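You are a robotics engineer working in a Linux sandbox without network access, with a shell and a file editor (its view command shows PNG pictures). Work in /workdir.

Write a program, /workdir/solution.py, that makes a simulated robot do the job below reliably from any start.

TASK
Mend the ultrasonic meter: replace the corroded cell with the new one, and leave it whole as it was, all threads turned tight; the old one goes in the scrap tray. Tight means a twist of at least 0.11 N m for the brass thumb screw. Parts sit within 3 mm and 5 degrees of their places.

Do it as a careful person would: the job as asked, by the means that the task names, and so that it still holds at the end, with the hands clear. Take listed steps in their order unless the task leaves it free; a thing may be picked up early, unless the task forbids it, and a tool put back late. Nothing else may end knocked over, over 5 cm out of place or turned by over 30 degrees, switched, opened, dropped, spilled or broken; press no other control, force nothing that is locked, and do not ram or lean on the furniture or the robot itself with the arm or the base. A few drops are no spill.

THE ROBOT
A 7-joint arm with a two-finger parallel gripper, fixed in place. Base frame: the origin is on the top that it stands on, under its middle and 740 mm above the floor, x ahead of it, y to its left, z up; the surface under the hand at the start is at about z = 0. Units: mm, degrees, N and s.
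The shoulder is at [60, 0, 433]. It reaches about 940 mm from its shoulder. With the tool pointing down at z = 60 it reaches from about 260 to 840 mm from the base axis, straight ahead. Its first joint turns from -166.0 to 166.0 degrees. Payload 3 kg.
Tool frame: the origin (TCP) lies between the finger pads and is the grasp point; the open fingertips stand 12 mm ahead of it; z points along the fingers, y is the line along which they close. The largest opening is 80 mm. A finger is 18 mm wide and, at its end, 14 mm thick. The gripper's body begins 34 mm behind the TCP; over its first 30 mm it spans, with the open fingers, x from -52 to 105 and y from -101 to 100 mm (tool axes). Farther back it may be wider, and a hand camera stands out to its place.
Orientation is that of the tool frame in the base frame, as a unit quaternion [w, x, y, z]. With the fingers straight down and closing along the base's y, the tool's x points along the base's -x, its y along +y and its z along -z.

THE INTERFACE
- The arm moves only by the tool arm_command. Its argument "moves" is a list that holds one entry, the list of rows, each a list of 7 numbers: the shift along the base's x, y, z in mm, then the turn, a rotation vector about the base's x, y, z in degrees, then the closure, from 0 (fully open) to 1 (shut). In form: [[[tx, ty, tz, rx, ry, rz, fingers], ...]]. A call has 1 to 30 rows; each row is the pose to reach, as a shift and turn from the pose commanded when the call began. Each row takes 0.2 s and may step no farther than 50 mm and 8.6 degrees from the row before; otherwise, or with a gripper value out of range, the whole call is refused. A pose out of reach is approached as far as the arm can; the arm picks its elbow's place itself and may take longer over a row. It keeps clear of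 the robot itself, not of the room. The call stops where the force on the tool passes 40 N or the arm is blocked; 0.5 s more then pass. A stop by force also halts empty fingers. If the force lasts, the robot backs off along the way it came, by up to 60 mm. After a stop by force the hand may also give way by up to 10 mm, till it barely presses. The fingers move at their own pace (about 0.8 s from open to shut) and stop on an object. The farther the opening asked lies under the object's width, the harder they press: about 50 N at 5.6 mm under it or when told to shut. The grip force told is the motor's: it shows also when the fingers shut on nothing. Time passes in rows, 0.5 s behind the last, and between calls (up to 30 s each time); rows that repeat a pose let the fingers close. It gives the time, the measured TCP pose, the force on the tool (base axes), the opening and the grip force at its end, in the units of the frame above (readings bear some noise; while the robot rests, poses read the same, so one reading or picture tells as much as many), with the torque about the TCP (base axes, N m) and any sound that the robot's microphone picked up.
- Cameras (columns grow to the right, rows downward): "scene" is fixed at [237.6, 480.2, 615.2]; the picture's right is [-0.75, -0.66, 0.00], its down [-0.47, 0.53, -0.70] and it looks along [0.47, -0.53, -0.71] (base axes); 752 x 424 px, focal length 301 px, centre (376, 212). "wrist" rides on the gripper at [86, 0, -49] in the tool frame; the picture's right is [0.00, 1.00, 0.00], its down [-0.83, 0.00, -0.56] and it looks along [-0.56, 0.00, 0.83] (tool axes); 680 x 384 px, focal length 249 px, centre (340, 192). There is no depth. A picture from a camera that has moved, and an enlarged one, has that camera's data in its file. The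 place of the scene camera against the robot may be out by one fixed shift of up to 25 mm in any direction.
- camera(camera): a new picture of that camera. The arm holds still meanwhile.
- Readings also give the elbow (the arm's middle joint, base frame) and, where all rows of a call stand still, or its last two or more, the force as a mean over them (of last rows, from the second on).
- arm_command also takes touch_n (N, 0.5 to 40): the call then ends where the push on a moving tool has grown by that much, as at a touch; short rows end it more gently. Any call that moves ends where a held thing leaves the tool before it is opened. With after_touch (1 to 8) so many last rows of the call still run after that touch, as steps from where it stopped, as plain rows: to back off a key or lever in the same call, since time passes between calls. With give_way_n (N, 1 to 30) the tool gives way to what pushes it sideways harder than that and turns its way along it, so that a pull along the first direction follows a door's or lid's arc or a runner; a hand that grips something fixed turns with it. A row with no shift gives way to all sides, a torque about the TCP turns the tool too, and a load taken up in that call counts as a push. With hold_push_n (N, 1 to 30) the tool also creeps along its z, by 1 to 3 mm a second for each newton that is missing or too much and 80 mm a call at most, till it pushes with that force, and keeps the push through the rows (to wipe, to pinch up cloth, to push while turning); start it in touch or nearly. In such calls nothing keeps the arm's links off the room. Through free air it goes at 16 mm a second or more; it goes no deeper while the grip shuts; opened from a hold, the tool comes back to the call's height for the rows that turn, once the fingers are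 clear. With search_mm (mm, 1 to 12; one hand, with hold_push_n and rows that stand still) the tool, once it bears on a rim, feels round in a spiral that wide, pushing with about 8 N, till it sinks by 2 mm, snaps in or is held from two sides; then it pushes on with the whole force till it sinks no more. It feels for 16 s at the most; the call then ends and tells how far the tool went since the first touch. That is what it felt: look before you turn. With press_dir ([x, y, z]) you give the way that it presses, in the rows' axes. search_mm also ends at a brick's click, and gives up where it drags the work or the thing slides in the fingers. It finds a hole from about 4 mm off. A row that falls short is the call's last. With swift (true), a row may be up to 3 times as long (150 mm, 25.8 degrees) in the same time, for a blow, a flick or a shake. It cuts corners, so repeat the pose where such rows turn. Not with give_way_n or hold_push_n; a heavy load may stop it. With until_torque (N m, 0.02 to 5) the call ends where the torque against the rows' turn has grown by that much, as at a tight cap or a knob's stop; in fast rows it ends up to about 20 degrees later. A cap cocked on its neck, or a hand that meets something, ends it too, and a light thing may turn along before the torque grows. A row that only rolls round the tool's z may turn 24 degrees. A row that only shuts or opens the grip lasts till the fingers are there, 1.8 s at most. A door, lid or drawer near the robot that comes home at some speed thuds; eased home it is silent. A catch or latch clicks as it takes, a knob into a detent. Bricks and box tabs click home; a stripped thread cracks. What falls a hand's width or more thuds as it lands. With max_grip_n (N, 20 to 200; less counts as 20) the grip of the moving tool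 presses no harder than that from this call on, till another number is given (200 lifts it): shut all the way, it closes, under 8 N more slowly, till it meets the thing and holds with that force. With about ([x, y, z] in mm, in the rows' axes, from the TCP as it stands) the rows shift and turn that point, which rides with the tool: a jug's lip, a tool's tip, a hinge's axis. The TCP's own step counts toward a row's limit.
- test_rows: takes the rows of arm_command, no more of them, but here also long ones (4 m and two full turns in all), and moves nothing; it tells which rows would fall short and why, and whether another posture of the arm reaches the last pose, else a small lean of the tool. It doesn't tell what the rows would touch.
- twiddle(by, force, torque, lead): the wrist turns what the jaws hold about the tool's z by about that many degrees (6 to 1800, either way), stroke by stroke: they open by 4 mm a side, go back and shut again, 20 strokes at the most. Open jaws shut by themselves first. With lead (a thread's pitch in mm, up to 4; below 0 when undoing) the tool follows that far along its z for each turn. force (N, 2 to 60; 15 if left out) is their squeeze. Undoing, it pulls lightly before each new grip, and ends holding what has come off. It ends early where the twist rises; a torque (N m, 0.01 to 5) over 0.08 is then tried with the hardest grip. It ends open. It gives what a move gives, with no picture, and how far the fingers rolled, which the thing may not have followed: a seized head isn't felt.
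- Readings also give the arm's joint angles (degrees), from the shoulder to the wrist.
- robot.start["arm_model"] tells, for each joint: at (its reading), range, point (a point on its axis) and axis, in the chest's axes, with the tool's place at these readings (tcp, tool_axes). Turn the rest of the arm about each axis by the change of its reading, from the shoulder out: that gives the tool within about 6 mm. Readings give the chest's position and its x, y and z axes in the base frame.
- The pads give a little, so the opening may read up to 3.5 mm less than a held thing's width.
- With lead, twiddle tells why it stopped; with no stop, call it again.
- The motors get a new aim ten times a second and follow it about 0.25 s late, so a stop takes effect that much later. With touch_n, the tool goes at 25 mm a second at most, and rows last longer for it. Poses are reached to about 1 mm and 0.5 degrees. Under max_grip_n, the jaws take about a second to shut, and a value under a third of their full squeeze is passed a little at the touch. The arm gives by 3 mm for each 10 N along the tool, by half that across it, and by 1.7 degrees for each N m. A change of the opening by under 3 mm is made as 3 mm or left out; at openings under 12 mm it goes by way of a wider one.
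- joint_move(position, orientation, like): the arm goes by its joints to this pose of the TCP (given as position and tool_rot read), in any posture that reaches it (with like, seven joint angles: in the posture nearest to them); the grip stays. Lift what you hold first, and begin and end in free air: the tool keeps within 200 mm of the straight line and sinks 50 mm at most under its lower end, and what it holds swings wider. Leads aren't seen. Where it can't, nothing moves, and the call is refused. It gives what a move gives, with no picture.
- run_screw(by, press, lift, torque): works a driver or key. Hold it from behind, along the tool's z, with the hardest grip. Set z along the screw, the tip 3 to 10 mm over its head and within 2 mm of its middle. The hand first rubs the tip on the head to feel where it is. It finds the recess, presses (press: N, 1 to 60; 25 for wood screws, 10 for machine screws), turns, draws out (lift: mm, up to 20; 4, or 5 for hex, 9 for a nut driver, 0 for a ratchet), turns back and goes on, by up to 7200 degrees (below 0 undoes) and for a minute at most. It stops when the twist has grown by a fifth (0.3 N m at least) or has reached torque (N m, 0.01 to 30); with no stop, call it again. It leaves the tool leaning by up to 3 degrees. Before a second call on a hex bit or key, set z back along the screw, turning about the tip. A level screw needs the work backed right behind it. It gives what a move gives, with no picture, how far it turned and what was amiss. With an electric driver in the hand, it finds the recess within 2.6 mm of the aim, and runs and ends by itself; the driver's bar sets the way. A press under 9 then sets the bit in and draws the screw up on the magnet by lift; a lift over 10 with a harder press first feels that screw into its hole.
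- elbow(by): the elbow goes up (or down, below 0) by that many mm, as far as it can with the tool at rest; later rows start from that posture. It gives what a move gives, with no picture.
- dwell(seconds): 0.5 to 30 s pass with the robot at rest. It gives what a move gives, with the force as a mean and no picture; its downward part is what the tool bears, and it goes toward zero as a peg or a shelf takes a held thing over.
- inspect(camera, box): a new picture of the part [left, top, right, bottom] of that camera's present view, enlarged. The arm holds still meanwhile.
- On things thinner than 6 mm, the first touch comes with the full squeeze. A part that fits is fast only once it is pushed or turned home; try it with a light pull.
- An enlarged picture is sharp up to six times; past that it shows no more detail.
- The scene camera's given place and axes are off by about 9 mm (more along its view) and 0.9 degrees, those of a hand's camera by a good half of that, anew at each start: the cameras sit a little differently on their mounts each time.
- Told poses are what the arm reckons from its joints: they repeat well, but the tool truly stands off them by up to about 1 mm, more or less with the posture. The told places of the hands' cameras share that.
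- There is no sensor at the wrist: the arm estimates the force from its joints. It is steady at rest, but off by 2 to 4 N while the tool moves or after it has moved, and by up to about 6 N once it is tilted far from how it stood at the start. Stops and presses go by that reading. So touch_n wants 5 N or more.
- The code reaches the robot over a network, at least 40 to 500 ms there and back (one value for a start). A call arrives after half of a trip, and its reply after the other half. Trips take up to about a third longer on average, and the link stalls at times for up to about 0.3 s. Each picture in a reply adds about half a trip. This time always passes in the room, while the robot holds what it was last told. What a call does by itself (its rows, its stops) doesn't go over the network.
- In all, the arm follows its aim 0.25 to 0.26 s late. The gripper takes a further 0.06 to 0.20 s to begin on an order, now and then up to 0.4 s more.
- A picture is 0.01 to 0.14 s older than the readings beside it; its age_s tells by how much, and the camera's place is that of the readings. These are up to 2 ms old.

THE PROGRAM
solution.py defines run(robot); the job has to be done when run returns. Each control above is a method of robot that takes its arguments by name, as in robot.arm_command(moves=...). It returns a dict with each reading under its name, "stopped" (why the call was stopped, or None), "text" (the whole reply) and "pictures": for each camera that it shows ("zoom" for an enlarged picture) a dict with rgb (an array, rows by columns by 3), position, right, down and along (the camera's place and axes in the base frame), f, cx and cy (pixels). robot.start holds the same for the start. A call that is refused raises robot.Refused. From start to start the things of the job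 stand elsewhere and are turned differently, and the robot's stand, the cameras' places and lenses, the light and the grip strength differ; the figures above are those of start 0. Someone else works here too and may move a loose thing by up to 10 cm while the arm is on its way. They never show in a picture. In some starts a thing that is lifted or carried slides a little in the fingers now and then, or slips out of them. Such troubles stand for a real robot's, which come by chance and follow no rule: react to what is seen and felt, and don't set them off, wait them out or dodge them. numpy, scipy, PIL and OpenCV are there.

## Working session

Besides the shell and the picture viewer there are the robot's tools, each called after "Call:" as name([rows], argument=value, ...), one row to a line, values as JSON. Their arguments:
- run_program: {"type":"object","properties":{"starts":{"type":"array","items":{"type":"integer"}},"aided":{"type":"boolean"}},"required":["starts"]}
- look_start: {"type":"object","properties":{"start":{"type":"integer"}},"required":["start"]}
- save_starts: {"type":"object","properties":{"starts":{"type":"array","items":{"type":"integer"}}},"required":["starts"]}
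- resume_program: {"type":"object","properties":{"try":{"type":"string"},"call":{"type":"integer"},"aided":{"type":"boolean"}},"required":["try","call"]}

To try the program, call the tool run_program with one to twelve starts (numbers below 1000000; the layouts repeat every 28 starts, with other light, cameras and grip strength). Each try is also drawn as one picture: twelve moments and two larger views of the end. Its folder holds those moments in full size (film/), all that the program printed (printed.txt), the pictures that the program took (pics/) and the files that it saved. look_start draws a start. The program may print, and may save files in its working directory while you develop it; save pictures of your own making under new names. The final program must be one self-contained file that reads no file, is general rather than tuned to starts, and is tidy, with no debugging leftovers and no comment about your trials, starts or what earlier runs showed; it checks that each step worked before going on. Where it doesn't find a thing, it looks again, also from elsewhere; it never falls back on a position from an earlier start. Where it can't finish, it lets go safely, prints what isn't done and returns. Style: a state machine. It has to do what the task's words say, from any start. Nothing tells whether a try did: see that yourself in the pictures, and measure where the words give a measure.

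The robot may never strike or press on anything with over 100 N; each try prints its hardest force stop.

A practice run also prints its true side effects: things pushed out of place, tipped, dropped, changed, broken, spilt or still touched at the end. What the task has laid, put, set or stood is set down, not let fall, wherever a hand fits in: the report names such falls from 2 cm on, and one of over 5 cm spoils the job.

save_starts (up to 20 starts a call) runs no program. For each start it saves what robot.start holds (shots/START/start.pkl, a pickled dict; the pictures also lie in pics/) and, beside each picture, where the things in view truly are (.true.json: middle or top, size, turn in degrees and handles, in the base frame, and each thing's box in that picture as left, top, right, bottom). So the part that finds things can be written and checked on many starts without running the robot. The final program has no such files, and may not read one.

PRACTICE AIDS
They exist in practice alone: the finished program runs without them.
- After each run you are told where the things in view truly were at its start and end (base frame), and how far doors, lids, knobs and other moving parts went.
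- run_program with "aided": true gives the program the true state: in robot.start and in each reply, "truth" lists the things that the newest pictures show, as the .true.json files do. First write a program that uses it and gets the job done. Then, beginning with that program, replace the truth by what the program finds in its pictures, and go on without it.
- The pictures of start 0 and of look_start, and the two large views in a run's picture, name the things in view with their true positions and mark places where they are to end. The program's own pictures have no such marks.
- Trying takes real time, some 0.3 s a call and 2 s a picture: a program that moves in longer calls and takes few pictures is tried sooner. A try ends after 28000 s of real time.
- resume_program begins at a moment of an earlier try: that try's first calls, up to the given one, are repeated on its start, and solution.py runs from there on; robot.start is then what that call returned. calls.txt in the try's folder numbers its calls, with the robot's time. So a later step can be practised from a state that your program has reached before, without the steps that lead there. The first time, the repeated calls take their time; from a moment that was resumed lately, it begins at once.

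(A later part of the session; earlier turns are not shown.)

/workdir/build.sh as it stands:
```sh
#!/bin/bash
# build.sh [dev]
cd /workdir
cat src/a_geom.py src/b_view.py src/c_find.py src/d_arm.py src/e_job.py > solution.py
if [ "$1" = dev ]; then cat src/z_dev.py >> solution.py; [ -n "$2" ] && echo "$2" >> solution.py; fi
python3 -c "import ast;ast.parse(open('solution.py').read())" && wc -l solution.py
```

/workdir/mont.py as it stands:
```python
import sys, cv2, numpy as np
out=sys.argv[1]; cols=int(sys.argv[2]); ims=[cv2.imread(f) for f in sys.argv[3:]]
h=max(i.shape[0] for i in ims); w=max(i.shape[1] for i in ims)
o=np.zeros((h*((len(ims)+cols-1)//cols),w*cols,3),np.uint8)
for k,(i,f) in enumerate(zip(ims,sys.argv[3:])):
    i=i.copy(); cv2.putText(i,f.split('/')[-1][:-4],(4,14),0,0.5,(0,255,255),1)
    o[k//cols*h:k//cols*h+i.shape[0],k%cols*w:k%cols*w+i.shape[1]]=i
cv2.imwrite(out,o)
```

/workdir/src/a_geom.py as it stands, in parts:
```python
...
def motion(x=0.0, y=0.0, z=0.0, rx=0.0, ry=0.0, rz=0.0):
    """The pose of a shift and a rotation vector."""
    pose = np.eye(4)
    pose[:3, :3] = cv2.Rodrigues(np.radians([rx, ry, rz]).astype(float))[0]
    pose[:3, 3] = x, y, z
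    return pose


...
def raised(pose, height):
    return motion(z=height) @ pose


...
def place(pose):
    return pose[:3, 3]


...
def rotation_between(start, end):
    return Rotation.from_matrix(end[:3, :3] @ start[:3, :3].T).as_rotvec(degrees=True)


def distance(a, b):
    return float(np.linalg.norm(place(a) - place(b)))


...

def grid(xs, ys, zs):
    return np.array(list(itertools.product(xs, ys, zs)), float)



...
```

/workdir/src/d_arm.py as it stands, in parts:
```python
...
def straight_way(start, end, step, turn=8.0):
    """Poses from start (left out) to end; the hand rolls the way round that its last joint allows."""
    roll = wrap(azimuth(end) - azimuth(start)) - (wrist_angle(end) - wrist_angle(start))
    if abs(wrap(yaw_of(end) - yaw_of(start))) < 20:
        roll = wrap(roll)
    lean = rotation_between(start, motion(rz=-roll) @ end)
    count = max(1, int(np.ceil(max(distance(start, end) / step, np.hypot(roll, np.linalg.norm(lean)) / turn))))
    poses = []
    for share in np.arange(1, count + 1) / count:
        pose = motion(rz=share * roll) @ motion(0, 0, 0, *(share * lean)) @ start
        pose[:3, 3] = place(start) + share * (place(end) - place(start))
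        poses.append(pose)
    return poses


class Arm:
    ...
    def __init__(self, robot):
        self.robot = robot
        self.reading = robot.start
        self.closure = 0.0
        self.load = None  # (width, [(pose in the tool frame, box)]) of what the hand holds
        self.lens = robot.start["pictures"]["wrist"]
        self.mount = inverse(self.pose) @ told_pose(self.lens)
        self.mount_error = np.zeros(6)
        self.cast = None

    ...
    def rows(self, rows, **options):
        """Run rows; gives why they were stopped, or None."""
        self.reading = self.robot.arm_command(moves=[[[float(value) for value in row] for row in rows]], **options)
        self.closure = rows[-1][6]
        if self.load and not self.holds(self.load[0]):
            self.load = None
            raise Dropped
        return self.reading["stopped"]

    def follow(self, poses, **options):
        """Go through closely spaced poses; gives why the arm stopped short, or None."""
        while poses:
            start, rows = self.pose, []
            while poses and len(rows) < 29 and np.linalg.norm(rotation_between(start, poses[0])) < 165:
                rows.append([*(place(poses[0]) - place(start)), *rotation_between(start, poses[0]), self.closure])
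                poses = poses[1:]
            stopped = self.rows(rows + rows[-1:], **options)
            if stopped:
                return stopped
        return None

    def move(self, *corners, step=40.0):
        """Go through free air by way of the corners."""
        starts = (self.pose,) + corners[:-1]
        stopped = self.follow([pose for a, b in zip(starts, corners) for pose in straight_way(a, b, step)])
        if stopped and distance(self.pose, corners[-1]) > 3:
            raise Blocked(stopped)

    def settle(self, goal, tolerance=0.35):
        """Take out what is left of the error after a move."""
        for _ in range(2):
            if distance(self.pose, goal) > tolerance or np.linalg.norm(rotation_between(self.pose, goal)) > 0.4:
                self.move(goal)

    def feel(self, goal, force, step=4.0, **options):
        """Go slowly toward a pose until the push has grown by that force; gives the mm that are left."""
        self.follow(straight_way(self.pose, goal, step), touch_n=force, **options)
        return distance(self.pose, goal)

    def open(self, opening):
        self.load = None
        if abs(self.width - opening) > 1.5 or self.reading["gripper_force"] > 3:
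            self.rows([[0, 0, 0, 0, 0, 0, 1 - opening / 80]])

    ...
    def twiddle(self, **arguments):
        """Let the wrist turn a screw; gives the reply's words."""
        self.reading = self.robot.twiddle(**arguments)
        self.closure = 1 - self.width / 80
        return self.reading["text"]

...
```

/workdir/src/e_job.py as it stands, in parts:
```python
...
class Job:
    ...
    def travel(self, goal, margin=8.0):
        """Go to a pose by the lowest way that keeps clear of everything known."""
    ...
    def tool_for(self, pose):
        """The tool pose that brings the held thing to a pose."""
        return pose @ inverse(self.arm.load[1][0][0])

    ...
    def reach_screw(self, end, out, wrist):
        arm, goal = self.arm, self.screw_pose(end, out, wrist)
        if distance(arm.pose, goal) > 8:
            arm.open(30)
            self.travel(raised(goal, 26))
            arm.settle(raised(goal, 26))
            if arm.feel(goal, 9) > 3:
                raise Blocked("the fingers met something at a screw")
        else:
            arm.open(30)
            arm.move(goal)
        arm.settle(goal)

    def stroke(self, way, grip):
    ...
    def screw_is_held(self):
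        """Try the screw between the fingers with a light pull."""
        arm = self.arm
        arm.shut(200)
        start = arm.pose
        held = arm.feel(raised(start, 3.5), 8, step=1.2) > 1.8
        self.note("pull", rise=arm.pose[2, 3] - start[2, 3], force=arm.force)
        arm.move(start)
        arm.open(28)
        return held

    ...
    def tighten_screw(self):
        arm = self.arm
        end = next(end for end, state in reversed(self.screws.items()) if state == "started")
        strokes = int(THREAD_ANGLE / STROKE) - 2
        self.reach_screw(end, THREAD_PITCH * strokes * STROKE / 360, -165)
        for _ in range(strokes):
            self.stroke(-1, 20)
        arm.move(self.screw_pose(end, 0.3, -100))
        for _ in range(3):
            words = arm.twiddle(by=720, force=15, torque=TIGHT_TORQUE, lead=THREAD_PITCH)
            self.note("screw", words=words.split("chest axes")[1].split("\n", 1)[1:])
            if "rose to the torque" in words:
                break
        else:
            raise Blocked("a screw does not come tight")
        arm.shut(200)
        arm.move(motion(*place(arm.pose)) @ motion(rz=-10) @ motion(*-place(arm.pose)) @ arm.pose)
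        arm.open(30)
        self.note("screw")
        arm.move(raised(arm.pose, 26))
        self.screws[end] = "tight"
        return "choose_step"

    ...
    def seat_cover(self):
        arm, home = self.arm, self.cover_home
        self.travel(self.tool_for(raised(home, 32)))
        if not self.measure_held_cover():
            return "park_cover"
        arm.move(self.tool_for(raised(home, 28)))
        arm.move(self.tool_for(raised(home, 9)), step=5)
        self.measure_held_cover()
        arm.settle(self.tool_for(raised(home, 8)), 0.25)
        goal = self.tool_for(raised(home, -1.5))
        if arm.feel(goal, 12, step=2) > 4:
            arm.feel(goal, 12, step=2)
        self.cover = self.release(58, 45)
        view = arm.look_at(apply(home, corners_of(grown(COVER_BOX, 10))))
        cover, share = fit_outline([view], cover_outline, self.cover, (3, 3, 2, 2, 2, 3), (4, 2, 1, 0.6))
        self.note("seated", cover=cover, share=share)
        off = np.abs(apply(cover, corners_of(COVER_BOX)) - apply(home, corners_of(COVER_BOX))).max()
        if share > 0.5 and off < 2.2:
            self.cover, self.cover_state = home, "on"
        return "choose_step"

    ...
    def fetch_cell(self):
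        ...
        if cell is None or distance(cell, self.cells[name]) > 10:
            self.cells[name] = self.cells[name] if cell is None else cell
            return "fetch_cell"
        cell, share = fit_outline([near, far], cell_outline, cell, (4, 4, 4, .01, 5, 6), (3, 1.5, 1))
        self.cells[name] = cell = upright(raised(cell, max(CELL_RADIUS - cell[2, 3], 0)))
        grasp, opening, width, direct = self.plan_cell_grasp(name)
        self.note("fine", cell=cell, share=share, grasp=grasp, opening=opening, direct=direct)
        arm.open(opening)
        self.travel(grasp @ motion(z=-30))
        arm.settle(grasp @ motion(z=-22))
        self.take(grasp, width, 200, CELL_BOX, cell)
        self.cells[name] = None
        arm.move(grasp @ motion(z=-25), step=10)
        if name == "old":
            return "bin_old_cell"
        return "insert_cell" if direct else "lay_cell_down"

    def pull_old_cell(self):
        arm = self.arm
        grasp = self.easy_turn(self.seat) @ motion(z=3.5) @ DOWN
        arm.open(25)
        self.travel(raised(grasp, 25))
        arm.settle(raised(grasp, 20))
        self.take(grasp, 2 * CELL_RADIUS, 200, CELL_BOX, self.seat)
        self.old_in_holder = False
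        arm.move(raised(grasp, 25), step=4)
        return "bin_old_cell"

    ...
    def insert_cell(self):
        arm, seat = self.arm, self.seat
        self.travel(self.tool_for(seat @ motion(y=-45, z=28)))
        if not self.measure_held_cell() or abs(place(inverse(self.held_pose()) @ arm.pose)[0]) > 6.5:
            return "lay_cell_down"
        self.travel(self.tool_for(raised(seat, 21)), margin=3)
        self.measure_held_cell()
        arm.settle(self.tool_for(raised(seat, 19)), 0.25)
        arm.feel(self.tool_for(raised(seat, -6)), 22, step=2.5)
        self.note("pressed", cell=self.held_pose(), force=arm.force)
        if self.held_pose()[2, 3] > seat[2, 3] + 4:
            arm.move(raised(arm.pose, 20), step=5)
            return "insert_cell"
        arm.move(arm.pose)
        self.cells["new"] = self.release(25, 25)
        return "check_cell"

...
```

```bash
cd /workdir && cut -c1-230 runs/017_start0/printed.txt | head -150
```

```text
   0.0 == locate_meter (call 0)
     #1 arm_command t1.4 p[468.8, -121.5, 379.9] F[-0.7, 0.2, -1.2] w80.0 g0.0 J7 -8 el[34, -43, 756]  
     #2 arm_command t3.9 p[526.4, 176.4, 380.1] F[0.9, -0.4, -1.2] w80.0 g0.0 J7 1 el[113, 16, 755]  
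     #4 arm_command t6.8 p[543.7, 192.8, 380.0] F[0.7, -0.4, -0.9] w80.0 g0.0 J7 65 el[130, 27, 751]  
   6.8 == survey (call 5)
     #6 arm_command t8.5 p[541.9, 191.3, 340.0] F[0.4, -0.4, 0.1] w80.0 g0.0 J7 64 el[145, 34, 746]  
     #8 arm_command t12.7 p[542.2, 191.4, 339.2] F[-0.2, -1.2, -0.5] w80.0 g0.0 J7 -55 el[146, 35, 746]  
     #10 arm_command t16.9 p[542.6, 191.0, 340.6] F[0.3, -0.3, -0.4] w80.0 g0.0 J7 -170 el[146, 34, 746]  
     #12 arm_command t21.6 p[464.5, 149.1, 185.0] F[1.3, -0.4, -0.1] w80.0 g0.0 J7 -172 el[190, 53, 728]  
  21.6 lcd share=1.00 pose=(535.0 192.3 -4.1 y179.3 p-0.2 r0.0) 
     #14 arm_command t24.7 p[575.2, 145.3, 174.9] F[0.6, -0.3, -1.3] w80.0 g0.1 J7 -117 el[246, 85, 688]  
  24.7 lcd share=1.00 pose=(538.7 197.8 -4.8 y179.3 p0.1 r0.5) 
     #16 arm_command t27.4 p[464.5, 149.1, 175.3] F[0.7, -0.6, -1.0] w80.0 g0.0 J7 -63 el[185, 88, 721]  
  27.4 lcd share=1.00 pose=(543.5 195.5 -5.5 y179.3 p0.4 r0.2) 
     #18 arm_command t30.5 p[574.4, 144.3, 190.0] F[1.1, 0.0, -0.1] w80.0 g0.1 J7 -11 el[219, 136, 684]  
  30.5 lcd share=1.00 pose=(545.7 191.7 -4.4 y179.4 p0.2 r-0.1) 
     #20 arm_command t33.1 p[465.6, 150.3, 179.5] F[0.4, -0.5, -1.1] w80.0 g0.0 J7 42 el[159, 138, 712]  
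  33.1 lcd share=1.00 pose=(542.7 186.8 -3.9 y179.4 p-0.1 r-0.5) 
  33.1 calibrated strain=0.47 mount=[1.8, -2.81, -6.88, -0.27, 0.07, -0.81] meter=(539.8 192.4 -0.0 y-179.9 p0.0 r0.0)   TRUE ery cover [540.0, 192.0, 92.0] y180.0 t0
  33.1 survey leaflet=(460.1 -43.6 -0.0 y179.1 p0.0 r0.0) tray=(765.3 72.2 0.0 y-1.1 p0.0 r-0.0) cell=(378.1 320.1 9.7 y-50.7 p3.2 r-0.0)   TRUE new cell [378.0, 320.0, 9.0] y-49.0 t0 | crap tray [770.0, 70.0, 15.0] y180.0 t0 | le
  33.1 == undo_screw (call 21)
     #22 arm_command t37.1 p[465.2, 149.8, 179.6] F[0.1, -0.7, -1.0] w30.4 g0.0 J7 42 el[159, 137, 712]  
     #23 arm_command t38.4 p[495.8, 193.1, 146.2] F[0.6, -1.2, 0.2] w30.4 g0.0 J7 38 el[186, 180, 675]  
     #24 arm_command t39.5 p[495.7, 191.1, 146.3] F[1.4, -0.4, -0.7] w30.4 g0.1 J7 37 el[186, 178, 676]  
     #25 arm_command t40.6 p[495.8, 192.9, 146.0] F[1.0, -1.1, -0.3] w30.4 g0.1 J7 38 el[186, 180, 675]  
     #26 arm_command t43.0 p[495.8, 192.3, 120.2] F[0.9, -0.5, -0.1] w30.4 g0.0 J7 34 el[201, 188, 659]  
     #27 arm_command t44.5 p[495.5, 192.0, 120.2] F[-0.2, -1.5, 0.1] w16.6 g49.5 J7 34 el[201, 188, 660]  
     #28 arm_command t50.2 p[496.0, 192.7, 120.7] F[0.4, -0.5, -0.9] w28.5 g0.2 J7 34 el[200, 190, 659]  
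     #29 arm_command t51.4 p[495.4, 192.2, 120.5] F[-0.9, -2.7, -0.4] w16.6 g50.1 J7 34 el[200, 190, 659]  
     #30 arm_command t56.9 p[496.3, 192.1, 120.9] F[1.1, -0.5, -1.0] w27.8 g0.0 J7 34 el[198, 192, 658]  
     #31 arm_command t58.0 p[495.9, 191.6, 120.7] F[-0.4, -2.7, -1.1] w16.6 g49.5 J7 34 el[198, 192, 658]  
     #32 arm_command t63.5 p[496.0, 192.3, 121.0] F[0.3, 0.3, 0.2] w27.8 g0.3 J7 34 el[199, 191, 659]  
     #33 arm_command t64.8 p[495.8, 191.8, 121.1] F[-1.8, -1.6, 0.8] w16.6 g50.2 J7 34 el[199, 190, 659]  
     #34 arm_command t70.3 p[496.6, 192.6, 121.7] F[1.5, -0.3, -1.2] w27.8 g0.2 J7 33 el[198, 192, 659]  
     #35 arm_command t71.4 p[495.8, 191.8, 121.6] F[-1.0, -2.1, -0.5] w16.6 g49.7 J7 33 el[198, 191, 659]  
     #36 arm_command t77.0 p[496.2, 192.5, 122.6] F[0.0, -1.5, -2.2] w27.5 g0.0 J7 34 el[196, 193, 659]  
     #37 arm_command t78.3 p[495.7, 191.7, 122.1] F[-1.4, -2.7, -0.6] w16.6 g49.8 J7 34 el[196, 193, 659]  
     #38 arm_command t83.8 p[496.4, 192.6, 122.7] F[0.4, -0.6, -0.9] w27.8 g0.1 J7 33 el[196, 193, 658]  
     #39 arm_command t85.2 p[495.7, 191.9, 122.4] F[-1.5, -2.4, -0.6] w16.6 g50.0 J7 33 el[196, 193, 659]  
     #40 arm_command t90.7 p[496.2, 192.5, 123.7] F[0.9, -2.1, -1.4] w27.5 g0.1 J7 33 el[196, 193, 659]  
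     #41 arm_command t91.8 p[495.7, 191.8, 123.4] F[-1.6, -3.9, -0.8] w16.6 g49.8 J7 33 el[196, 192, 659]  
     #42 arm_command t97.3 p[495.7, 192.7, 123.9] F[0.2, -2.1, -0.5] w27.5 g0.1 J7 33 el[194, 194, 659]  
     #43 arm_command t98.4 p[495.4, 192.2, 123.9] F[-3.0, -4.7, 4.0] w16.3 g50.1 J7 33 el[194, 194, 659]  
     #44 arm_command t104.0 p[496.3, 192.4, 124.3] F[-0.1, 0.1, -0.9] w27.5 g0.1 J7 33 el[195, 193, 659]  
     #45 arm_command t105.3 p[495.9, 192.1, 124.6] F[-2.3, -1.8, -0.2] w16.3 g50.0 J7 34 el[194, 193, 659]  
     #46 arm_command t110.8 p[496.2, 192.6, 124.4] F[0.3, -0.9, 0.0] w28.5 g0.0 J7 34 el[193, 195, 658]  
     #47 arm_command t112.1 p[496.1, 192.5, 124.4] F[-0.1, -1.1, -0.1] w16.6 g49.9 J7 34 el[193, 195, 658]  
     #48 arm_command t113.6 p[495.8, 192.0, 128.0] F[0.9, -1.4, -1.4] w16.6 g49.9 J7 34 el[192, 193, 661]  
 113.6 pull rise=3.60 force=[0.9, -1.4, -1.4] 
     #49 arm_command t114.7 p[496.1, 192.2, 124.3] F[-2.2, -3.2, -0.7] w16.6 g50.1 J7 34 el[193, 195, 658]  
     #50 arm_command t115.8 p[496.8, 192.8, 124.3] F[-0.1, -0.3, -0.4] w27.8 g0.0 J7 34 el[194, 195, 658]  
 115.8 screw    TRUE umb screw [584.0, 192.0, 97.0] y-180.0 t0 | umb screw [496.0, 192.0, 101.0] y9.0 t0
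     #51 arm_command t117.0 p[496.4, 193.3, 148.6] F[0.0, -1.5, -1.3] w27.8 g0.1 J7 37 el[181, 184, 674]  
 117.0 == undo_screw (call 51)
     #52 arm_command t118.4 p[496.4, 193.2, 148.5] F[-0.2, -1.5, -1.3] w30.7 g0.0 J7 37 el[181, 184, 674]  
     #53 arm_command t119.9 p[583.9, 191.6, 146.3] F[-0.4, -1.0, -0.9] w30.7 g0.1 J7 39 el[224, 198, 634]  
     #54 arm_command t121.0 p[583.8, 192.6, 145.7] F[-0.1, -0.9, -1.0] w30.7 g0.0 J7 39 el[223, 200, 634]  
     #55 arm_command t123.3 p[583.8, 192.3, 120.1] F[-0.5, -1.4, -0.4] w30.7 g0.0 J7 38 el[234, 205, 618]  
     #56 arm_command t124.4 p[583.6, 192.1, 120.1] F[-0.7, -2.2, -0.2] w16.3 g50.2 J7 38 el[234, 205, 618]  
     #57 arm_command t130.1 p[584.4, 192.6, 120.4] F[-1.3, -1.3, -1.1] w28.5 g0.2 J7 38 el[233, 207, 617]  
     #58 arm_command t131.4 p[583.6, 191.7, 120.3] F[-2.7, -2.9, -0.3] w16.6 g50.0 J7 38 el[233, 207, 617]  
     #59 arm_command t136.9 p[584.2, 192.7, 121.1] F[1.3, -0.6, -1.2] w27.8 g0.0 J7 37 el[233, 207, 618]  
     #60 arm_command t138.2 p[583.7, 192.3, 121.2] F[-1.0, -2.6, 1.2] w16.3 g49.8 J7 37 el[233, 207, 618]  
     #61 arm_command t143.7 p[584.0, 192.5, 122.2] F[-0.2, -0.5, -0.7] w28.5 g0.0 J7 38 el[231, 209, 617]  
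     #62 arm_command t145.0 p[583.6, 192.1, 122.1] F[-1.6, -2.3, -1.4] w16.6 g49.8 J7 38 el[231, 209, 617]  
     #63 arm_command t150.8 p[583.2, 192.7, 121.9] F[1.5, -1.3, -1.0] w27.5 g0.0 J7 37 el[231, 208, 618]  
     #64 arm_command t152.1 p[583.2, 192.6, 122.1] F[2.9, -0.5, -1.3] w16.3 g49.8 J7 37 el[231, 207, 618]  
     #65 arm_command t157.6 p[583.7, 192.5, 122.3] F[0.6, -1.8, -0.1] w28.5 g0.1 J7 37 el[230, 209, 617]  
     #66 arm_command t158.8 p[583.6, 192.3, 122.3] F[-0.8, -2.6, 0.3] w16.6 g50.0 J7 37 el[230, 209, 617]  
     #67 arm_command t164.3 p[583.6, 193.0, 122.8] F[0.3, -0.4, -0.7] w27.8 g0.0 J7 37 el[230, 210, 617]  
     #68 arm_command t165.6 p[583.4, 192.6, 123.3] F[-2.8, -2.9, -0.2] w16.6 g49.7 J7 37 el[230, 209, 617]  
     #69 arm_command t171.2 p[583.6, 192.6, 123.8] F[-0.5, -0.2, -1.1] w28.5 g0.1 J7 37 el[230, 209, 618]  
     #70 arm_command t172.3 p[583.5, 192.4, 123.6] F[-0.8, -0.5, -0.8] w16.6 g50.1 J7 37 el[230, 209, 618]  
     #71 arm_command t177.8 p[583.7, 192.0, 123.9] F[0.7, -0.8, 0.0] w27.5 g0.1 J7 36 el[229, 210, 617]  
     #72 arm_command t178.9 p[583.6, 191.9, 123.9] F[0.0, -1.6, 0.1] w16.6 g50.5 J7 36 el[229, 210, 617]  
     #73 arm_command t184.4 p[584.0, 192.5, 124.4] F[0.1, -1.1, -0.4] w28.5 g0.1 J7 38 el[229, 209, 618]  
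     #74 arm_command t185.5 p[583.6, 192.0, 124.4] F[-1.0, -2.7, -0.3] w16.6 g50.2 J7 38 el[229, 209, 618]  
     #75 arm_command t191.0 p[583.3, 192.3, 125.1] F[0.3, 0.1, -1.1] w27.5 g0.0 J7 37 el[229, 209, 618]  
     #76 arm_command t192.1 p[583.4, 192.3, 125.1] F[0.3, 0.2, -1.0] w16.6 g49.8 J7 37 el[229, 209, 618]  
     #77 arm_command t193.6 p[583.6, 192.2, 128.5] F[-0.1, -1.1, -1.5] w16.6 g50.3 J7 37 el[228, 208, 621]  
 193.6 pull rise=3.40 force=[-0.1, -1.1, -1.5] 
     #78 arm_command t194.7 p[583.7, 192.3, 124.9] F[0.7, -0.9, 0.2] w16.6 g50.1 J7 37 el[229, 209, 618]  
     #79 arm_command t195.8 p[583.6, 192.2, 124.8] F[0.7, -1.0, -0.3] w28.5 g0.0 J7 37 el[229, 209, 618]  
 195.8 screw    TRUE umb screw [584.0, 192.0, 101.0] y16.0 t0 | umb screw [496.0, 192.0, 101.0] y9.0 t0
     #80 arm_command t196.9 p[583.4, 192.8, 148.8] F[-0.2, -1.2, -0.8] w28.5 g0.0 J7 38 el[218, 206, 632]  
 196.9 == fetch_cover (call 80)
     #81 arm_command t198.2 p[583.6, 192.7, 148.9] F[0.1, -1.0, -0.9] w58.6 g0.1 J7 38 el[218, 206, 631]  
     #82 arm_command t200.5 p[539.3, 192.5, 146.6] F[0.0, -0.6, 0.0] w58.6 g0.1 J7 -7 el[212, 175, 664]  
 200.5 seen cover=(539.9 192.6 77.3 y180.0 p0.2 r0.3) share=0.96   TRUE ery cover [540.0, 192.0, 92.0] y180.0 t0
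     #84 arm_command t202.0 p[540.4, 191.9, 120.0] F[0.4, -1.6, -2.2] w58.6 g0.0 J7 -8 el[226, 183, 646]  
     #85 arm_command t204.0 p[539.6, 193.2, 100.6] F[0.2, -2.2, -0.5] w58.6 g0.0 J7 -9 el[235, 189, 634]  
     #86 arm_command t205.6 p[539.6, 193.1, 100.7] F[-0.2, -2.2, -0.1] w44.2 g49.5 J7 -9 el[235, 189, 634]  
     #87 arm_command t207.1 p[539.7, 193.2, 106.1] F[0.1, -1.0, -2.2] w44.2 g49.5 J7 -9 el[232, 188, 637]  
     #88 arm_command t208.6 p[540.2, 192.6, 130.3] F[0.3, -0.7, -1.6] w44.2 g49.2 J7 -7 el[221, 179, 653]  
 208.6 == park_cover (call 88)
     #89 arm_command t211.6 p[579.4, 333.3, 39.8] F[-0.2, -1.0, -2.4] w44.2 g49.4 J7 6 el[247, 243, 544]  
 211.6 held cover=(579.5 333.7 16.3 y-179.5 p-0.1 r-0.1) guess=(579.8 332.9 16.4 y-179.6 p-0.0 r0.1)   TRUE ery cover [580.0, 333.0, 31.0] y-180.0 t0
     #91 arm_command t213.1 p[579.6, 333.3, 33.5] F[0.6, -1.8, -2.0] w44.2 g49.4 J7 6 el[249, 244, 539]  
     #92 arm_command t214.8 p[579.1, 333.8, 22.8] F[1.0, -1.4, 1.9] w44.2 g49.7 J7 6 el[253, 245, 531]  
     #93 arm_command t215.9 p[579.7, 333.1, 21.4] F[0.5, -0.7, -1.0] w58.2 g0.0 J7 6 el[253, 245, 530]  
     #94 arm_command t217.2 p[578.8, 333.9, 66.1] F[0.4, -0.4, -1.6] w58.2 g0.1 J7 6 el[238, 242, 561]  
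 217.2 parked cover=(579.2 334.1 -0.7 y-179.6 p0.2 r0.1)   TRUE ery cover [580.0, 333.0, 14.0] y-180.0 t0
 217.2 == fetch_cell (call 94)
 217.2 == pull_old_cell (call 94)
     #95 arm_command t218.5 p[578.9, 333.9, 66.0] F[0.3, -0.5, -1.5] w25.0 g0.1 J7 6 el[238, 242, 561]  
     #96 arm_command t220.6 p[540.0, 192.6, 120.5] F[0.6, -1.4, -0.2] w25.0 g0.2 J7 -8 el[225, 184, 646]  
     #97 arm_command t221.7 p[539.5, 191.8, 114.1] F[-0.8, -1.5, -0.4] w25.0 g0.0 J7 -9 el[229, 184, 643]  
     #98 arm_command t222.8 p[540.4, 192.5, 114.1] F[-0.5, -1.4, -0.4] w25.0 g0.2 J7 -9 el[229, 184, 643]  
     #99 arm_command t224.7 p[539.5, 192.1, 94.9] F[0.0, -1.0, -0.9] w25.0 g0.0 J7 -11 el[239, 188, 631]  
     #100 arm_command t225.8 p[539.5, 192.1, 95.0] F[-0.1, -1.1, -0.6] w16.6 g49.7 J7 -11 el[239, 188, 631]  
     #101 arm_command t228.1 p[539.9, 192.6, 119.1] F[-0.2, 0.1, -1.0] w16.6 g50.3 J7 -9 el[227, 182, 647]  
 228.1 == bin_old_cell (call 101)
       !! TypeError grid() takes 3 positional arguments but 4 were given at ['bin_old_cell:1338', 'plan_drop:1324']
 228.1 end meter=(539.8 192.4 -0.0 y-179.9 p0.0 r0.0) leaflet=(460.1 -43.6 -0.0 y179.1 p0.0 r0.0) tray=(765.3 72.2 0.0 y-1.1 p0.0 r-0.0)   TRUE ery cover [580.0, 333.0, 14.0] y-180.0 t0 | crap tray [770.0, 70.0, 15.0] y180.0 t0 | 
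Traceback (most recent call last):
  File "solution.py", line 1503, in run
    try: _run(spy)
         ~~~~^^^^^
  File "solution.py", line 1445, in run
    state = getattr(job, state)()
  File "solution.py", line 1498, in g
    try: return f(self)
                ~^^^^^^
  File "solution.py", line 1338, in bin_old_cell
    drop = self.plan_drop()
  File "solution.py", line 1324, in plan_drop
    for x, y, yaw, tilt in grid((0, -22, 22), (0, -10, 10), range(0, 360, 15), (0, -10, 10, -20, 20)):
                           ~~~~^^^^^^^^^^^^^^^^^^^^^^^^^^^^^^^^^^^^^^^^^^^^^^^^^^^^^^^^^^^^^^^^^^^^^^
TypeError: grid() takes 3 positional arguments but 4 were given
```

```bash
cd /workdir && python3 - <<'E'
s=open('src/a_geom.py').read()
s=s.replace('''def grid(xs, ys, zs):
    return np.array(list(itertools.product(xs, ys, zs)), float)''','''def grid(*axes):
    return np.array(list(itertools.product(*axes)), float)''')
s=s.replace('''def distance(a, b):''','''def stepped(pose, step):
    """A pose after a shift and a turn about its own origin, both in the base's axes."""
    after = motion(0, 0, 0, *step[3:6]) @ pose
    after[:3, 3] = place(pose) + step[:3]
    return after


def step_between(start, end):
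    return np.concatenate([place(end) - place(start), rotation_between(start, end)])


def distance(a, b):''')
open('src/a_geom.py','w').write(s)
s=open('src/d_arm.py').read()
s=s.replace('''        self.closure = 0.0
        self.load''','''        self.aim = self.pose  # the commanded pose, from which rows count
        self.closure = 0.0
        self.load''')
s=s.replace('''        self.closure = rows[-1][6]
''','''        self.closure, aim = rows[-1][6], stepped(self.aim, rows[-1][:6])
        if self.reading["stopped"] or distance(aim, self.pose) > 10:
            self.aim = self.pose
        elif distance(aim, self.pose) < 1.5 and np.any(rows[-1][:6]):
            self.aim = stepped(aim, 0.25 * step_between(aim, self.pose))
        else:
            self.aim = aim
''')
s=s.replace('''            start, rows = self.pose, []
            while poses and len(rows) < 29 and np.linalg.norm(rotation_between(start, poses[0])) < 165:
                rows.append([*(place(poses[0]) - place(start)), *rotation_between(start, poses[0]), self.closure])
''','''            rows = []
            while poses and len(rows) < 29 and np.linalg.norm(rotation_between(self.aim, poses[0])) < 165:
                rows.append([*step_between(self.aim, poses[0]), self.closure])
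''')
s=s.replace("starts = (self.pose,) + corners[:-1]","starts = (self.aim,) + corners[:-1]")
s=s[:s.index('    def settle')]+s[s.index('    def feel'):]
s=s.replace("self.follow(straight_way(self.pose, goal, step), touch_n","self.follow(straight_way(self.aim, goal, step), touch_n")
s=s.replace('''        self.closure = 1 - self.width / 80
''','''        self.closure, self.aim = 1 - self.width / 80, self.pose
''')
s=s.replace('''    poses = []
    for share in np.arange(1, count + 1) / count:
        pose = motion(rz=share * roll) @ motion(0, 0, 0, *(share * lean)) @ start
        pose[:3, 3] = place(start) + share * (place(end) - place(start))
        poses.append(pose)
    return poses
''','''    shift_and_lean, spin = np.append(place(end) - place(start), lean), np.array([0, 0, 0, 0, 0, roll])
    return [stepped(stepped(start, share * shift_and_lean), share * spin) for share in np.arange(1, count + 1) / count]
''')
open('src/d_arm.py','w').write(s)
s=open('src/e_job.py').read()
s=s.replace('''            arm.settle(raised(goal, 26))
''','')
s=s.replace('''            arm.move(goal)
        arm.settle(goal)
''','''            arm.move(goal)
''')
s=s.replace("arm.settle(self.tool_for(raised(home, 8)), 0.25)","arm.move(self.tool_for(raised(home, 8)))")
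s=s.replace('''        self.travel(grasp @ motion(z=-30))
        arm.settle(grasp @ motion(z=-22))
''','''        self.travel(grasp @ motion(z=-26))
''')
s=s.replace('''        arm.settle(raised(grasp, 20))
''','')
s=s.replace("arm.settle(self.tool_for(raised(seat, 19)), 0.25)","arm.move(self.tool_for(raised(seat, 19)))")
s=s.replace("arm.move(motion(*place(arm.pose)) @ motion(rz=-10) @ motion(*-place(arm.pose)) @ arm.pose)","arm.move(arm.aim @ motion(rz=10))")
s=s.replace("start = arm.pose\n        held = arm.feel","start = arm.aim\n        held = arm.feel")
open('src/e_job.py','w').write(s)
E
./build.sh dev "_VERBOSE=True"
```

```text
1513 solution.py
```

Call:
run_program(starts=[0,7], aided=true)

```text
start 0: the program ran to its end; ended at 340 s after 152 calls; force stops 0; side effects: sv cell old is still touched; picture: runs/018_start0/film.png
truly, at the start (base frame, mm): white battery cover middle [540.0, 192.0, 92.0], turned 180.0 degrees; new cell middle [378.0, 320.0, 9.0], turned -49.0 degrees; brass thumb screw middle [584.0, 192.0, 97.0], turned -180.0 degrees; brass thumb screw middle [496.0, 192.0, 97.0], turned -180.0 degrees; scrap tray top [770.0, 70.0, 4.0], turned 0.0 degrees; leaflet middle [461.0, -140.0, 133.0], turned 178.0 degrees
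truly, at the end (base frame, mm): white battery cover middle [581.0, 333.0, 14.0], turned 180.0 degrees; new cell middle [378.0, 320.0, 9.0], turned -49.0 degrees; brass thumb screw middle [624.0, 333.0, 24.0], turned 12.0 degrees; brass thumb screw middle [536.0, 333.0, 24.0], turned 14.0 degrees; corroded cell middle [777.0, 66.0, 117.0], turned 179.0 degrees; scrap tray top [770.0, 70.0, 4.0], turned 0.0 degrees; scrap tray middle [770.0, 70.0, 15.0], turned 180.0 degrees; leaflet middle [461.0, -140.0, 133.0], turned 178.0 degrees
, -1.6] w16.6 g50.0 J7 37 el[98, 218, 674]  
     #125 arm_command t285.6 p[540.3, 192.6, 300.5] F[0.7, -1.2, -1.2] w16.6 g49.9 J7 -65 el[136, 113, 730]  
     #127 arm_command t289.6 p[777.2, 65.5, 120.2] F[-0.2, -0.5, -1.9] w16.6 g49.4 J7 -19 el[343, 151, 494]  
 289.6 seen tray=None   TRUE crap tray [770.0, 70.0, 15.0] y180.0 t0
 289.6 == bin_old_cell (call 128)
     #129 arm_command t293.4 p[539.6, 192.2, 299.9] F[0.4, -0.9, -0.5] w16.6 g49.9 J7 36 el[98, 220, 672]  
     #131 arm_command t297.9 p[540.4, 192.9, 299.5] F[0.7, -0.1, -1.0] w16.6 g49.9 J7 -65 el[137, 115, 729]  
     #133 arm_command t302.7 p[776.1, 66.4, 119.9] F[-1.0, -0.7, -1.1] w16.6 g49.7 J7 -18 el[343, 150, 496]  
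 302.7 seen tray=None   TRUE crap tray [770.0, 70.0, 15.0] y180.0 t0
 302.7 == bin_old_cell (call 134)
     #135 arm_command t306.5 p[539.4, 192.7, 299.5] F[0.3, -0.2, -0.1] w16.6 g49.9 J7 36 el[97, 221, 671]  
     #137 arm_command t311.0 p[540.2, 192.4, 300.1] F[0.1, -0.9, -1.8] w16.6 g49.6 J7 -65 el[136, 114, 729]  
     #139 arm_command t314.9 p[776.8, 66.4, 119.8] F[-0.4, -1.1, -1.6] w16.6 g49.7 J7 -18 el[343, 151, 495]  
 314.9 seen tray=None   TRUE crap tray [770.0, 70.0, 15.0] y180.0 t0
 314.9 == bin_old_cell (call 140)
     #141 arm_command t318.7 p[539.5, 192.2, 299.7] F[-0.1, -0.7, -2.3] w16.6 g49.8 J7 36 el[96, 221, 671]  
     #143 arm_command t323.1 p[539.9, 193.1, 300.7] F[0.5, -0.2, -0.1] w16.6 g50.1 J7 -66 el[134, 119, 728]  
     #145 arm_command t327.1 p[776.4, 66.1, 119.3] F[0.1, -1.2, -1.3] w16.6 g50.3 J7 -18 el[344, 149, 496]  
 327.1 seen tray=None   TRUE crap tray [770.0, 70.0, 15.0] y180.0 t0
 327.1 == bin_old_cell (call 146)
     #147 arm_command t330.9 p[539.4, 192.5, 300.2] F[0.6, -0.5, -2.0] w16.6 g49.6 J7 36 el[96, 225, 667]  
     #149 arm_command t335.3 p[540.5, 192.0, 299.7] F[0.7, -1.2, -1.1] w16.6 g50.2 J7 -66 el[134, 120, 728]  
     #151 arm_command t339.3 p[777.0, 66.2, 119.5] F[-0.6, -0.9, -1.9] w16.6 g50.1 J7 -18 el[343, 151, 495]  
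 339.3 seen tray=None   TRUE crap tray [770.0, 70.0, 15.0] y180.0 t0
Stopped: the step bin_old_cell failed again and again. Not done: the old cell is not in the scrap tray; the new cell is not in the meter; the cover is not on the meter; the thumb screws are not tight.
 339.3 end meter=(539.9 192.4 -0.0 y-180.0 p0.0 r0.0) leaflet=(460.1 -43.5 -0.0 y179.0 p0.0 r0.0) tray=None   TRUE ery cover [581.0, 333.0, 14.0] y180.0 t0 | crap tray [770.0, 70.0, 15.0] y180.0 t0 | leaflet [461.0, -140.0, 133.0] y178.0 t0

start 7: the program ran to its end; ended at 325 s after 154 calls; force stops 0; side effects: none; picture: runs/018_start7/film.png
truly, at the start (base frame, mm): white battery cover middle [105.0, 588.0, 92.0], turned -135.0 degrees; new cell middle [111.0, 457.0, 9.0], turned -146.0 degrees; brass thumb screw middle [137.0, 619.0, 97.0], turned -135.0 degrees; brass thumb screw middle [74.0, 557.0, 97.0], turned -135.0 degrees; scrap tray top [354.0, 664.0, 4.0], turned 45.0 degrees; leaflet middle [232.0, 378.0, 133.0], turned -131.0 degrees; scrap tray middle [354.0, 664.0, 15.0], turned -135.0 degrees
truly, at the end (base frame, mm): white battery cover middle [5.0, 687.0, 14.0], turned -135.0 degrees; new cell middle [111.0, 457.0, 9.0], turned -146.0 degrees; brass thumb screw middle [37.0, 719.0, 24.0], turned 61.0 degrees; brass thumb screw middle [-25.0, 657.0, 24.0], turned 58.0 degrees; corroded cell middle [354.0, 663.0, 13.0], turned 135.0 degrees; scrap tray top [354.0, 664.0, 4.0], turned 45.0 degrees; leaflet middle [232.0, 378.0, 133.0], turned -131.0 degrees; scrap tray middle [354.0, 664.0, 15.0], turned -135.0 degrees
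sp:1281']
 301.5 == back_off (call 138)
     #139 arm_command t304.3 p[107.9, 457.1, 187.9] F[0.9, -1.1, -0.7] w25.5 g0.0 J7 -65 el[89, 151, 721]  
 304.3 == fetch_cell (call 139)
     #140 arm_command t305.5 p[107.0, 457.7, 152.7] F[1.1, -1.5, -0.2] w25.5 g0.1 J7 -64 el[90, 180, 704]  
       !! Blocked the fingers find no room at the new cell at ['fetch_cell:1293', 'plan_cell_grasp:1281']
 305.5 == back_off (call 141)
     #142 arm_command t308.3 p[106.6, 457.5, 187.5] F[1.5, -1.0, -1.1] w25.5 g0.0 J7 -65 el[86, 152, 721]  
 308.3 == fetch_cell (call 142)
     #143 arm_command t309.5 p[106.6, 457.9, 153.3] F[1.2, -1.1, -0.7] w25.5 g0.0 J7 -63 el[92, 180, 704]  
       !! Blocked the fingers find no room at the new cell at ['fetch_cell:1293', 'plan_cell_grasp:1281']
 309.5 == back_off (call 144)
     #145 arm_command t312.3 p[106.7, 457.6, 188.0] F[0.7, -2.8, -0.3] w25.5 g0.1 J7 -64 el[87, 151, 721]  
 312.3 == fetch_cell (call 145)
     #146 arm_command t313.5 p[107.1, 457.6, 153.4] F[0.2, 0.4, -1.1] w25.5 g0.0 J7 -62 el[94, 179, 704]  
       !! Blocked the fingers find no room at the new cell at ['fetch_cell:1293', 'plan_cell_grasp:1281']
 313.5 == back_off (call 147)
     #148 arm_command t316.5 p[107.0, 457.3, 188.7] F[1.6, -0.2, -1.6] w25.5 g0.0 J7 -64 el[88, 151, 721]  
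 316.5 == fetch_cell (call 148)
     #149 arm_command t317.7 p[106.9, 457.8, 152.3] F[0.1, -1.8, -0.7] w25.5 g0.0 J7 -63 el[91, 181, 703]  
       !! Blocked the fingers find no room at the new cell at ['fetch_cell:1293', 'plan_cell_grasp:1281']
 317.7 == back_off (call 150)
     #151 arm_command t320.5 p[106.9, 458.7, 187.0] F[0.8, -1.9, -1.0] w25.5 g0.1 J7 -64 el[87, 153, 721]  
 320.5 == fetch_cell (call 151)
     #152 arm_command t321.8 p[106.8, 457.5, 152.9] F[1.4, -2.7, -2.9] w25.5 g0.2 J7 -63 el[93, 180, 704]  
       !! Blocked the fingers find no room at the new cell at ['fetch_cell:1293', 'plan_cell_grasp:1281']
 321.8 == back_off (call 153)
     #154 arm_command t324.5 p[107.0, 457.8, 187.7] F[0.9, -0.9, -1.8] w25.5 g0.0 J7 -64 el[88, 152, 721]  
Stopped: the step fetch_cell failed again and again. Not done: the new cell is not in the meter; the cover is not on the meter; the thumb screws are not tight.
 324.5 end meter=(105.2 587.6 -0.0 y-135.0 p-0.0 r0.0) leaflet=(158.4 438.2 -0.0 y-130.5 p0.0 r0.0) tray=(353.7 663.5 0.0 y45.2 p0.0 r0.0)   TRUE ery cover [5.0, 687.0, 14.0] y-135.0 t0 | crap tray [354.0, 664.0, 15.0] y-135.0 t0 | leaflet [232.0, 378.0, 133.0] y-131.0 t0
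```

```bash
cd /workdir && ls runs/018_start0 runs/018_start0/pics | head -70 | tr '\n' ' '; python3 mont.py pics/t.png 2 runs/018_start0/pics/128_wrist.png runs/018_start0/pics/130_wrist.png runs/018_start7/pics/153_wrist.png runs/018_start7/pics/007_wrist.png; grep -v '^     #' runs/018_start7/printed.txt | cut -c1-250 | head -50
```

```text
runs/018_start0: calls.txt film film.png pics printed.txt rec.pkl solution.py  runs/018_start0/pics: 000_scene.json 000_scene.png 000_wrist.json 000_wrist.png 003_wrist.json 003_wrist.png 006_wrist.json 006_wrist.png 008_wrist.json 008_wrist.png 011_wrist.json 011_wrist.png 013_wrist.json 013_wrist.png 016_zoom.json 016_zoom.png 018_zoom.json 018_zoom.png 021_zoom.json 021_zoom.png 023_zoom.json 023_zoom.png 026_zoom.json 026_zoom.png 104_zoom.json 104_zoom.png 113_zoom.json 113_zoom.png 125_wrist.json 125_wrist.png 127_wrist.json 127_wrist.png 130_wrist.json 130_wrist.png 132_wrist.json 132_wrist.png 134_wrist.json 134_wrist.png 137_wrist.json 137_wrist.png 139_wrist.json 139_wrist.png 141_wrist.json 141_wrist.png 143_wrist.json 143_wrist.png 146_wrist.json 146_wrist.png 148_wrist.json 148_wrist.png 150_wrist.json 150_wrist.png 152_wrist.json 152_wrist.png 155_wrist.json 155_wrist.png 157_wrist.json 157_wrist.png 159_wrist.json 159_wrist.png    0.0 == locate_meter (call 0)
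   9.4 == survey (call 5)
  25.1 lcd share=0.38 pose=(95.5 588.7 -6.1 y-135.2 p-0.1 r-0.0) 
  28.5 lcd share=1.00 pose=(98.9 587.7 -5.5 y-135.1 p0.2 r0.1) 
  31.6 lcd share=1.00 pose=(101.0 592.7 -6.1 y-135.0 p0.2 r-0.2) 
  35.0 lcd share=1.00 pose=(108.6 593.4 -6.2 y-135.0 p-0.1 r-0.0) 
  38.1 lcd share=0.38 pose=(103.1 593.7 -4.6 y-134.8 p0.4 r-0.1) 
  38.1 calibrated strain=0.28 mount=[1.46, -0.82, -8.56, 0.32, -0.08, -0.11] meter=(105.2 587.6 -0.0 y-135.0 p-0.0 r0.0)   TRUE ery cover [105.0, 588.0, 92.0] y-135.0 t0
  38.1 survey leaflet=(158.4 438.2 -0.0 y-130.5 p0.0 r0.0) tray=(350.1 663.3 0.0 y45.6 p0.0 r-0.0) cell=(111.7 456.5 7.3 y-149.3 p7.8 r0.3)   TRUE new cell [111.0, 457.0, 9.0] y-146.0 t0 | crap tray [354.0, 664.0, 15.0] y-135.0 t0 | leaflet [232.0, 3
  38.1 == undo_screw (call 21)
 118.9 pull rise=3.35 force=[-1.1, -2.2, -1.7] 
 121.4 screw    TRUE umb screw [137.0, 619.0, 97.0] y-135.0 t0 | umb screw [74.0, 557.0, 101.0] y58.0 t0
 122.6 == undo_screw (call 49)
 200.6 pull rise=4.04 force=[0.5, -1.5, -2.3] 
 203.1 screw    TRUE umb screw [137.0, 619.0, 101.0] y61.0 t0 | umb screw [74.0, 557.0, 101.0] y58.0 t0
 204.3 == fetch_cover (call 77)
 213.4 seen cover=(104.9 587.6 77.4 y-135.0 p0.0 r0.1) share=0.96   TRUE ery cover [105.0, 588.0, 92.0] y-135.0 t0
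 222.6 == park_cover (call 86)
 225.7 held cover=(5.6 686.6 16.1 y-135.0 p0.1 r-0.0) guess=(5.5 686.7 16.1 y-134.9 p0.0 r0.1)   TRUE ery cover [6.0, 687.0, 31.0] y-135.0 t0
 232.2 parked cover=(5.4 687.2 -0.4 y-135.1 p0.1 r-0.0)   TRUE ery cover [5.0, 687.0, 14.0] y-135.0 t0
 232.2 == fetch_cell (call 92)
 232.2 == pull_old_cell (call 92)
 241.9 == bin_old_cell (call 97)
 245.3 seen tray=(353.7 663.5 0.0 y45.2 p0.0 r0.0)   TRUE crap tray [354.0, 664.0, 15.0] y-135.0 t0
 253.6 binned cell=(354.2 663.4 21.0 y135.1 p-9.8 r-0.2)   TRUE new cell [111.0, 457.0, 9.0] y-146.0 t0 | oded cell [354.0, 663.0, 13.0] y135.0 t0
 253.6 == fetch_cell (call 103)
       !! Blocked the fingers find no room at the new cell at ['fetch_cell:1293', 'plan_cell_grasp:1281']
 256.8 == back_off (call 105)
 259.6 == fetch_cell (call 106)
       !! Blocked the fingers find no room at the new cell at ['fetch_cell:1293', 'plan_cell_grasp:1281']
 260.8 == back_off (call 108)
 263.9 == fetch_cell (call 109)
       !! Blocked the fingers find no room at the new cell at ['fetch_cell:1293', 'plan_cell_grasp:1281']
 265.1 == back_off (call 111)
 267.9 == fetch_cell (call 112)
       !! Blocked the fingers find no room at the new cell at ['fetch_cell:1293', 'plan_cell_grasp:1281']
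 269.1 == back_off (call 114)
 272.1 == fetch_cell (call 115)
       !! Blocked the fingers find no room at the new cell at ['fetch_cell:1293', 'plan_cell_grasp:1281']
 273.3 == back_off (call 117)
 276.1 == fetch_cell (call 118)
       !! Blocked the fingers find no room at the new cell at ['fetch_cell:1293', 'plan_cell_grasp:1281']
 277.3 == back_off (call 120)
 280.1 == fetch_cell (call 121)
       !! Blocked the fingers find no room at the new cell at ['fetch_cell:1293', 'plan_cell_grasp:1281']
 281.4 == back_off (call 123)
 284.2 == fetch_cell (call 124)
       !! Blocked the fingers find no room at the new cell at ['fetch_cell:1293', 'plan_cell_grasp:1281']
 285.5 == back_off (call 126)
 288.3 == fetch_cell (call 127)[ WARN:0@0.007] global loadsave.cpp:275 findDecoder imread_('runs/018_start0/pics/128_wrist.png'): can't open/read file: check file path/integrity
[ WARN:0@0.014] global loadsave.cpp:275 findDecoder imread_('runs/018_start7/pics/153_wrist.png'): can't open/read file: check file path/integrity
[ WARN:0@0.014] global loadsave.cpp:275 findDecoder imread_('runs/018_start7/pics/007_wrist.png'): can't open/read file: check file path/integrity
Traceback (most recent call last):
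  File "/workdir/mont.py", line 3, in <module>
    h=max(i.shape[0] for i in ims); w=max(i.shape[1] for i in ims)
  File "/workdir/mont.py", line 3, in <genexpr>
    h=max(i.shape[0] for i in ims); w=max(i.shape[1] for i in ims)
          ^^^^^^^
AttributeError: 'NoneType' object has no attribute 'shape'
```

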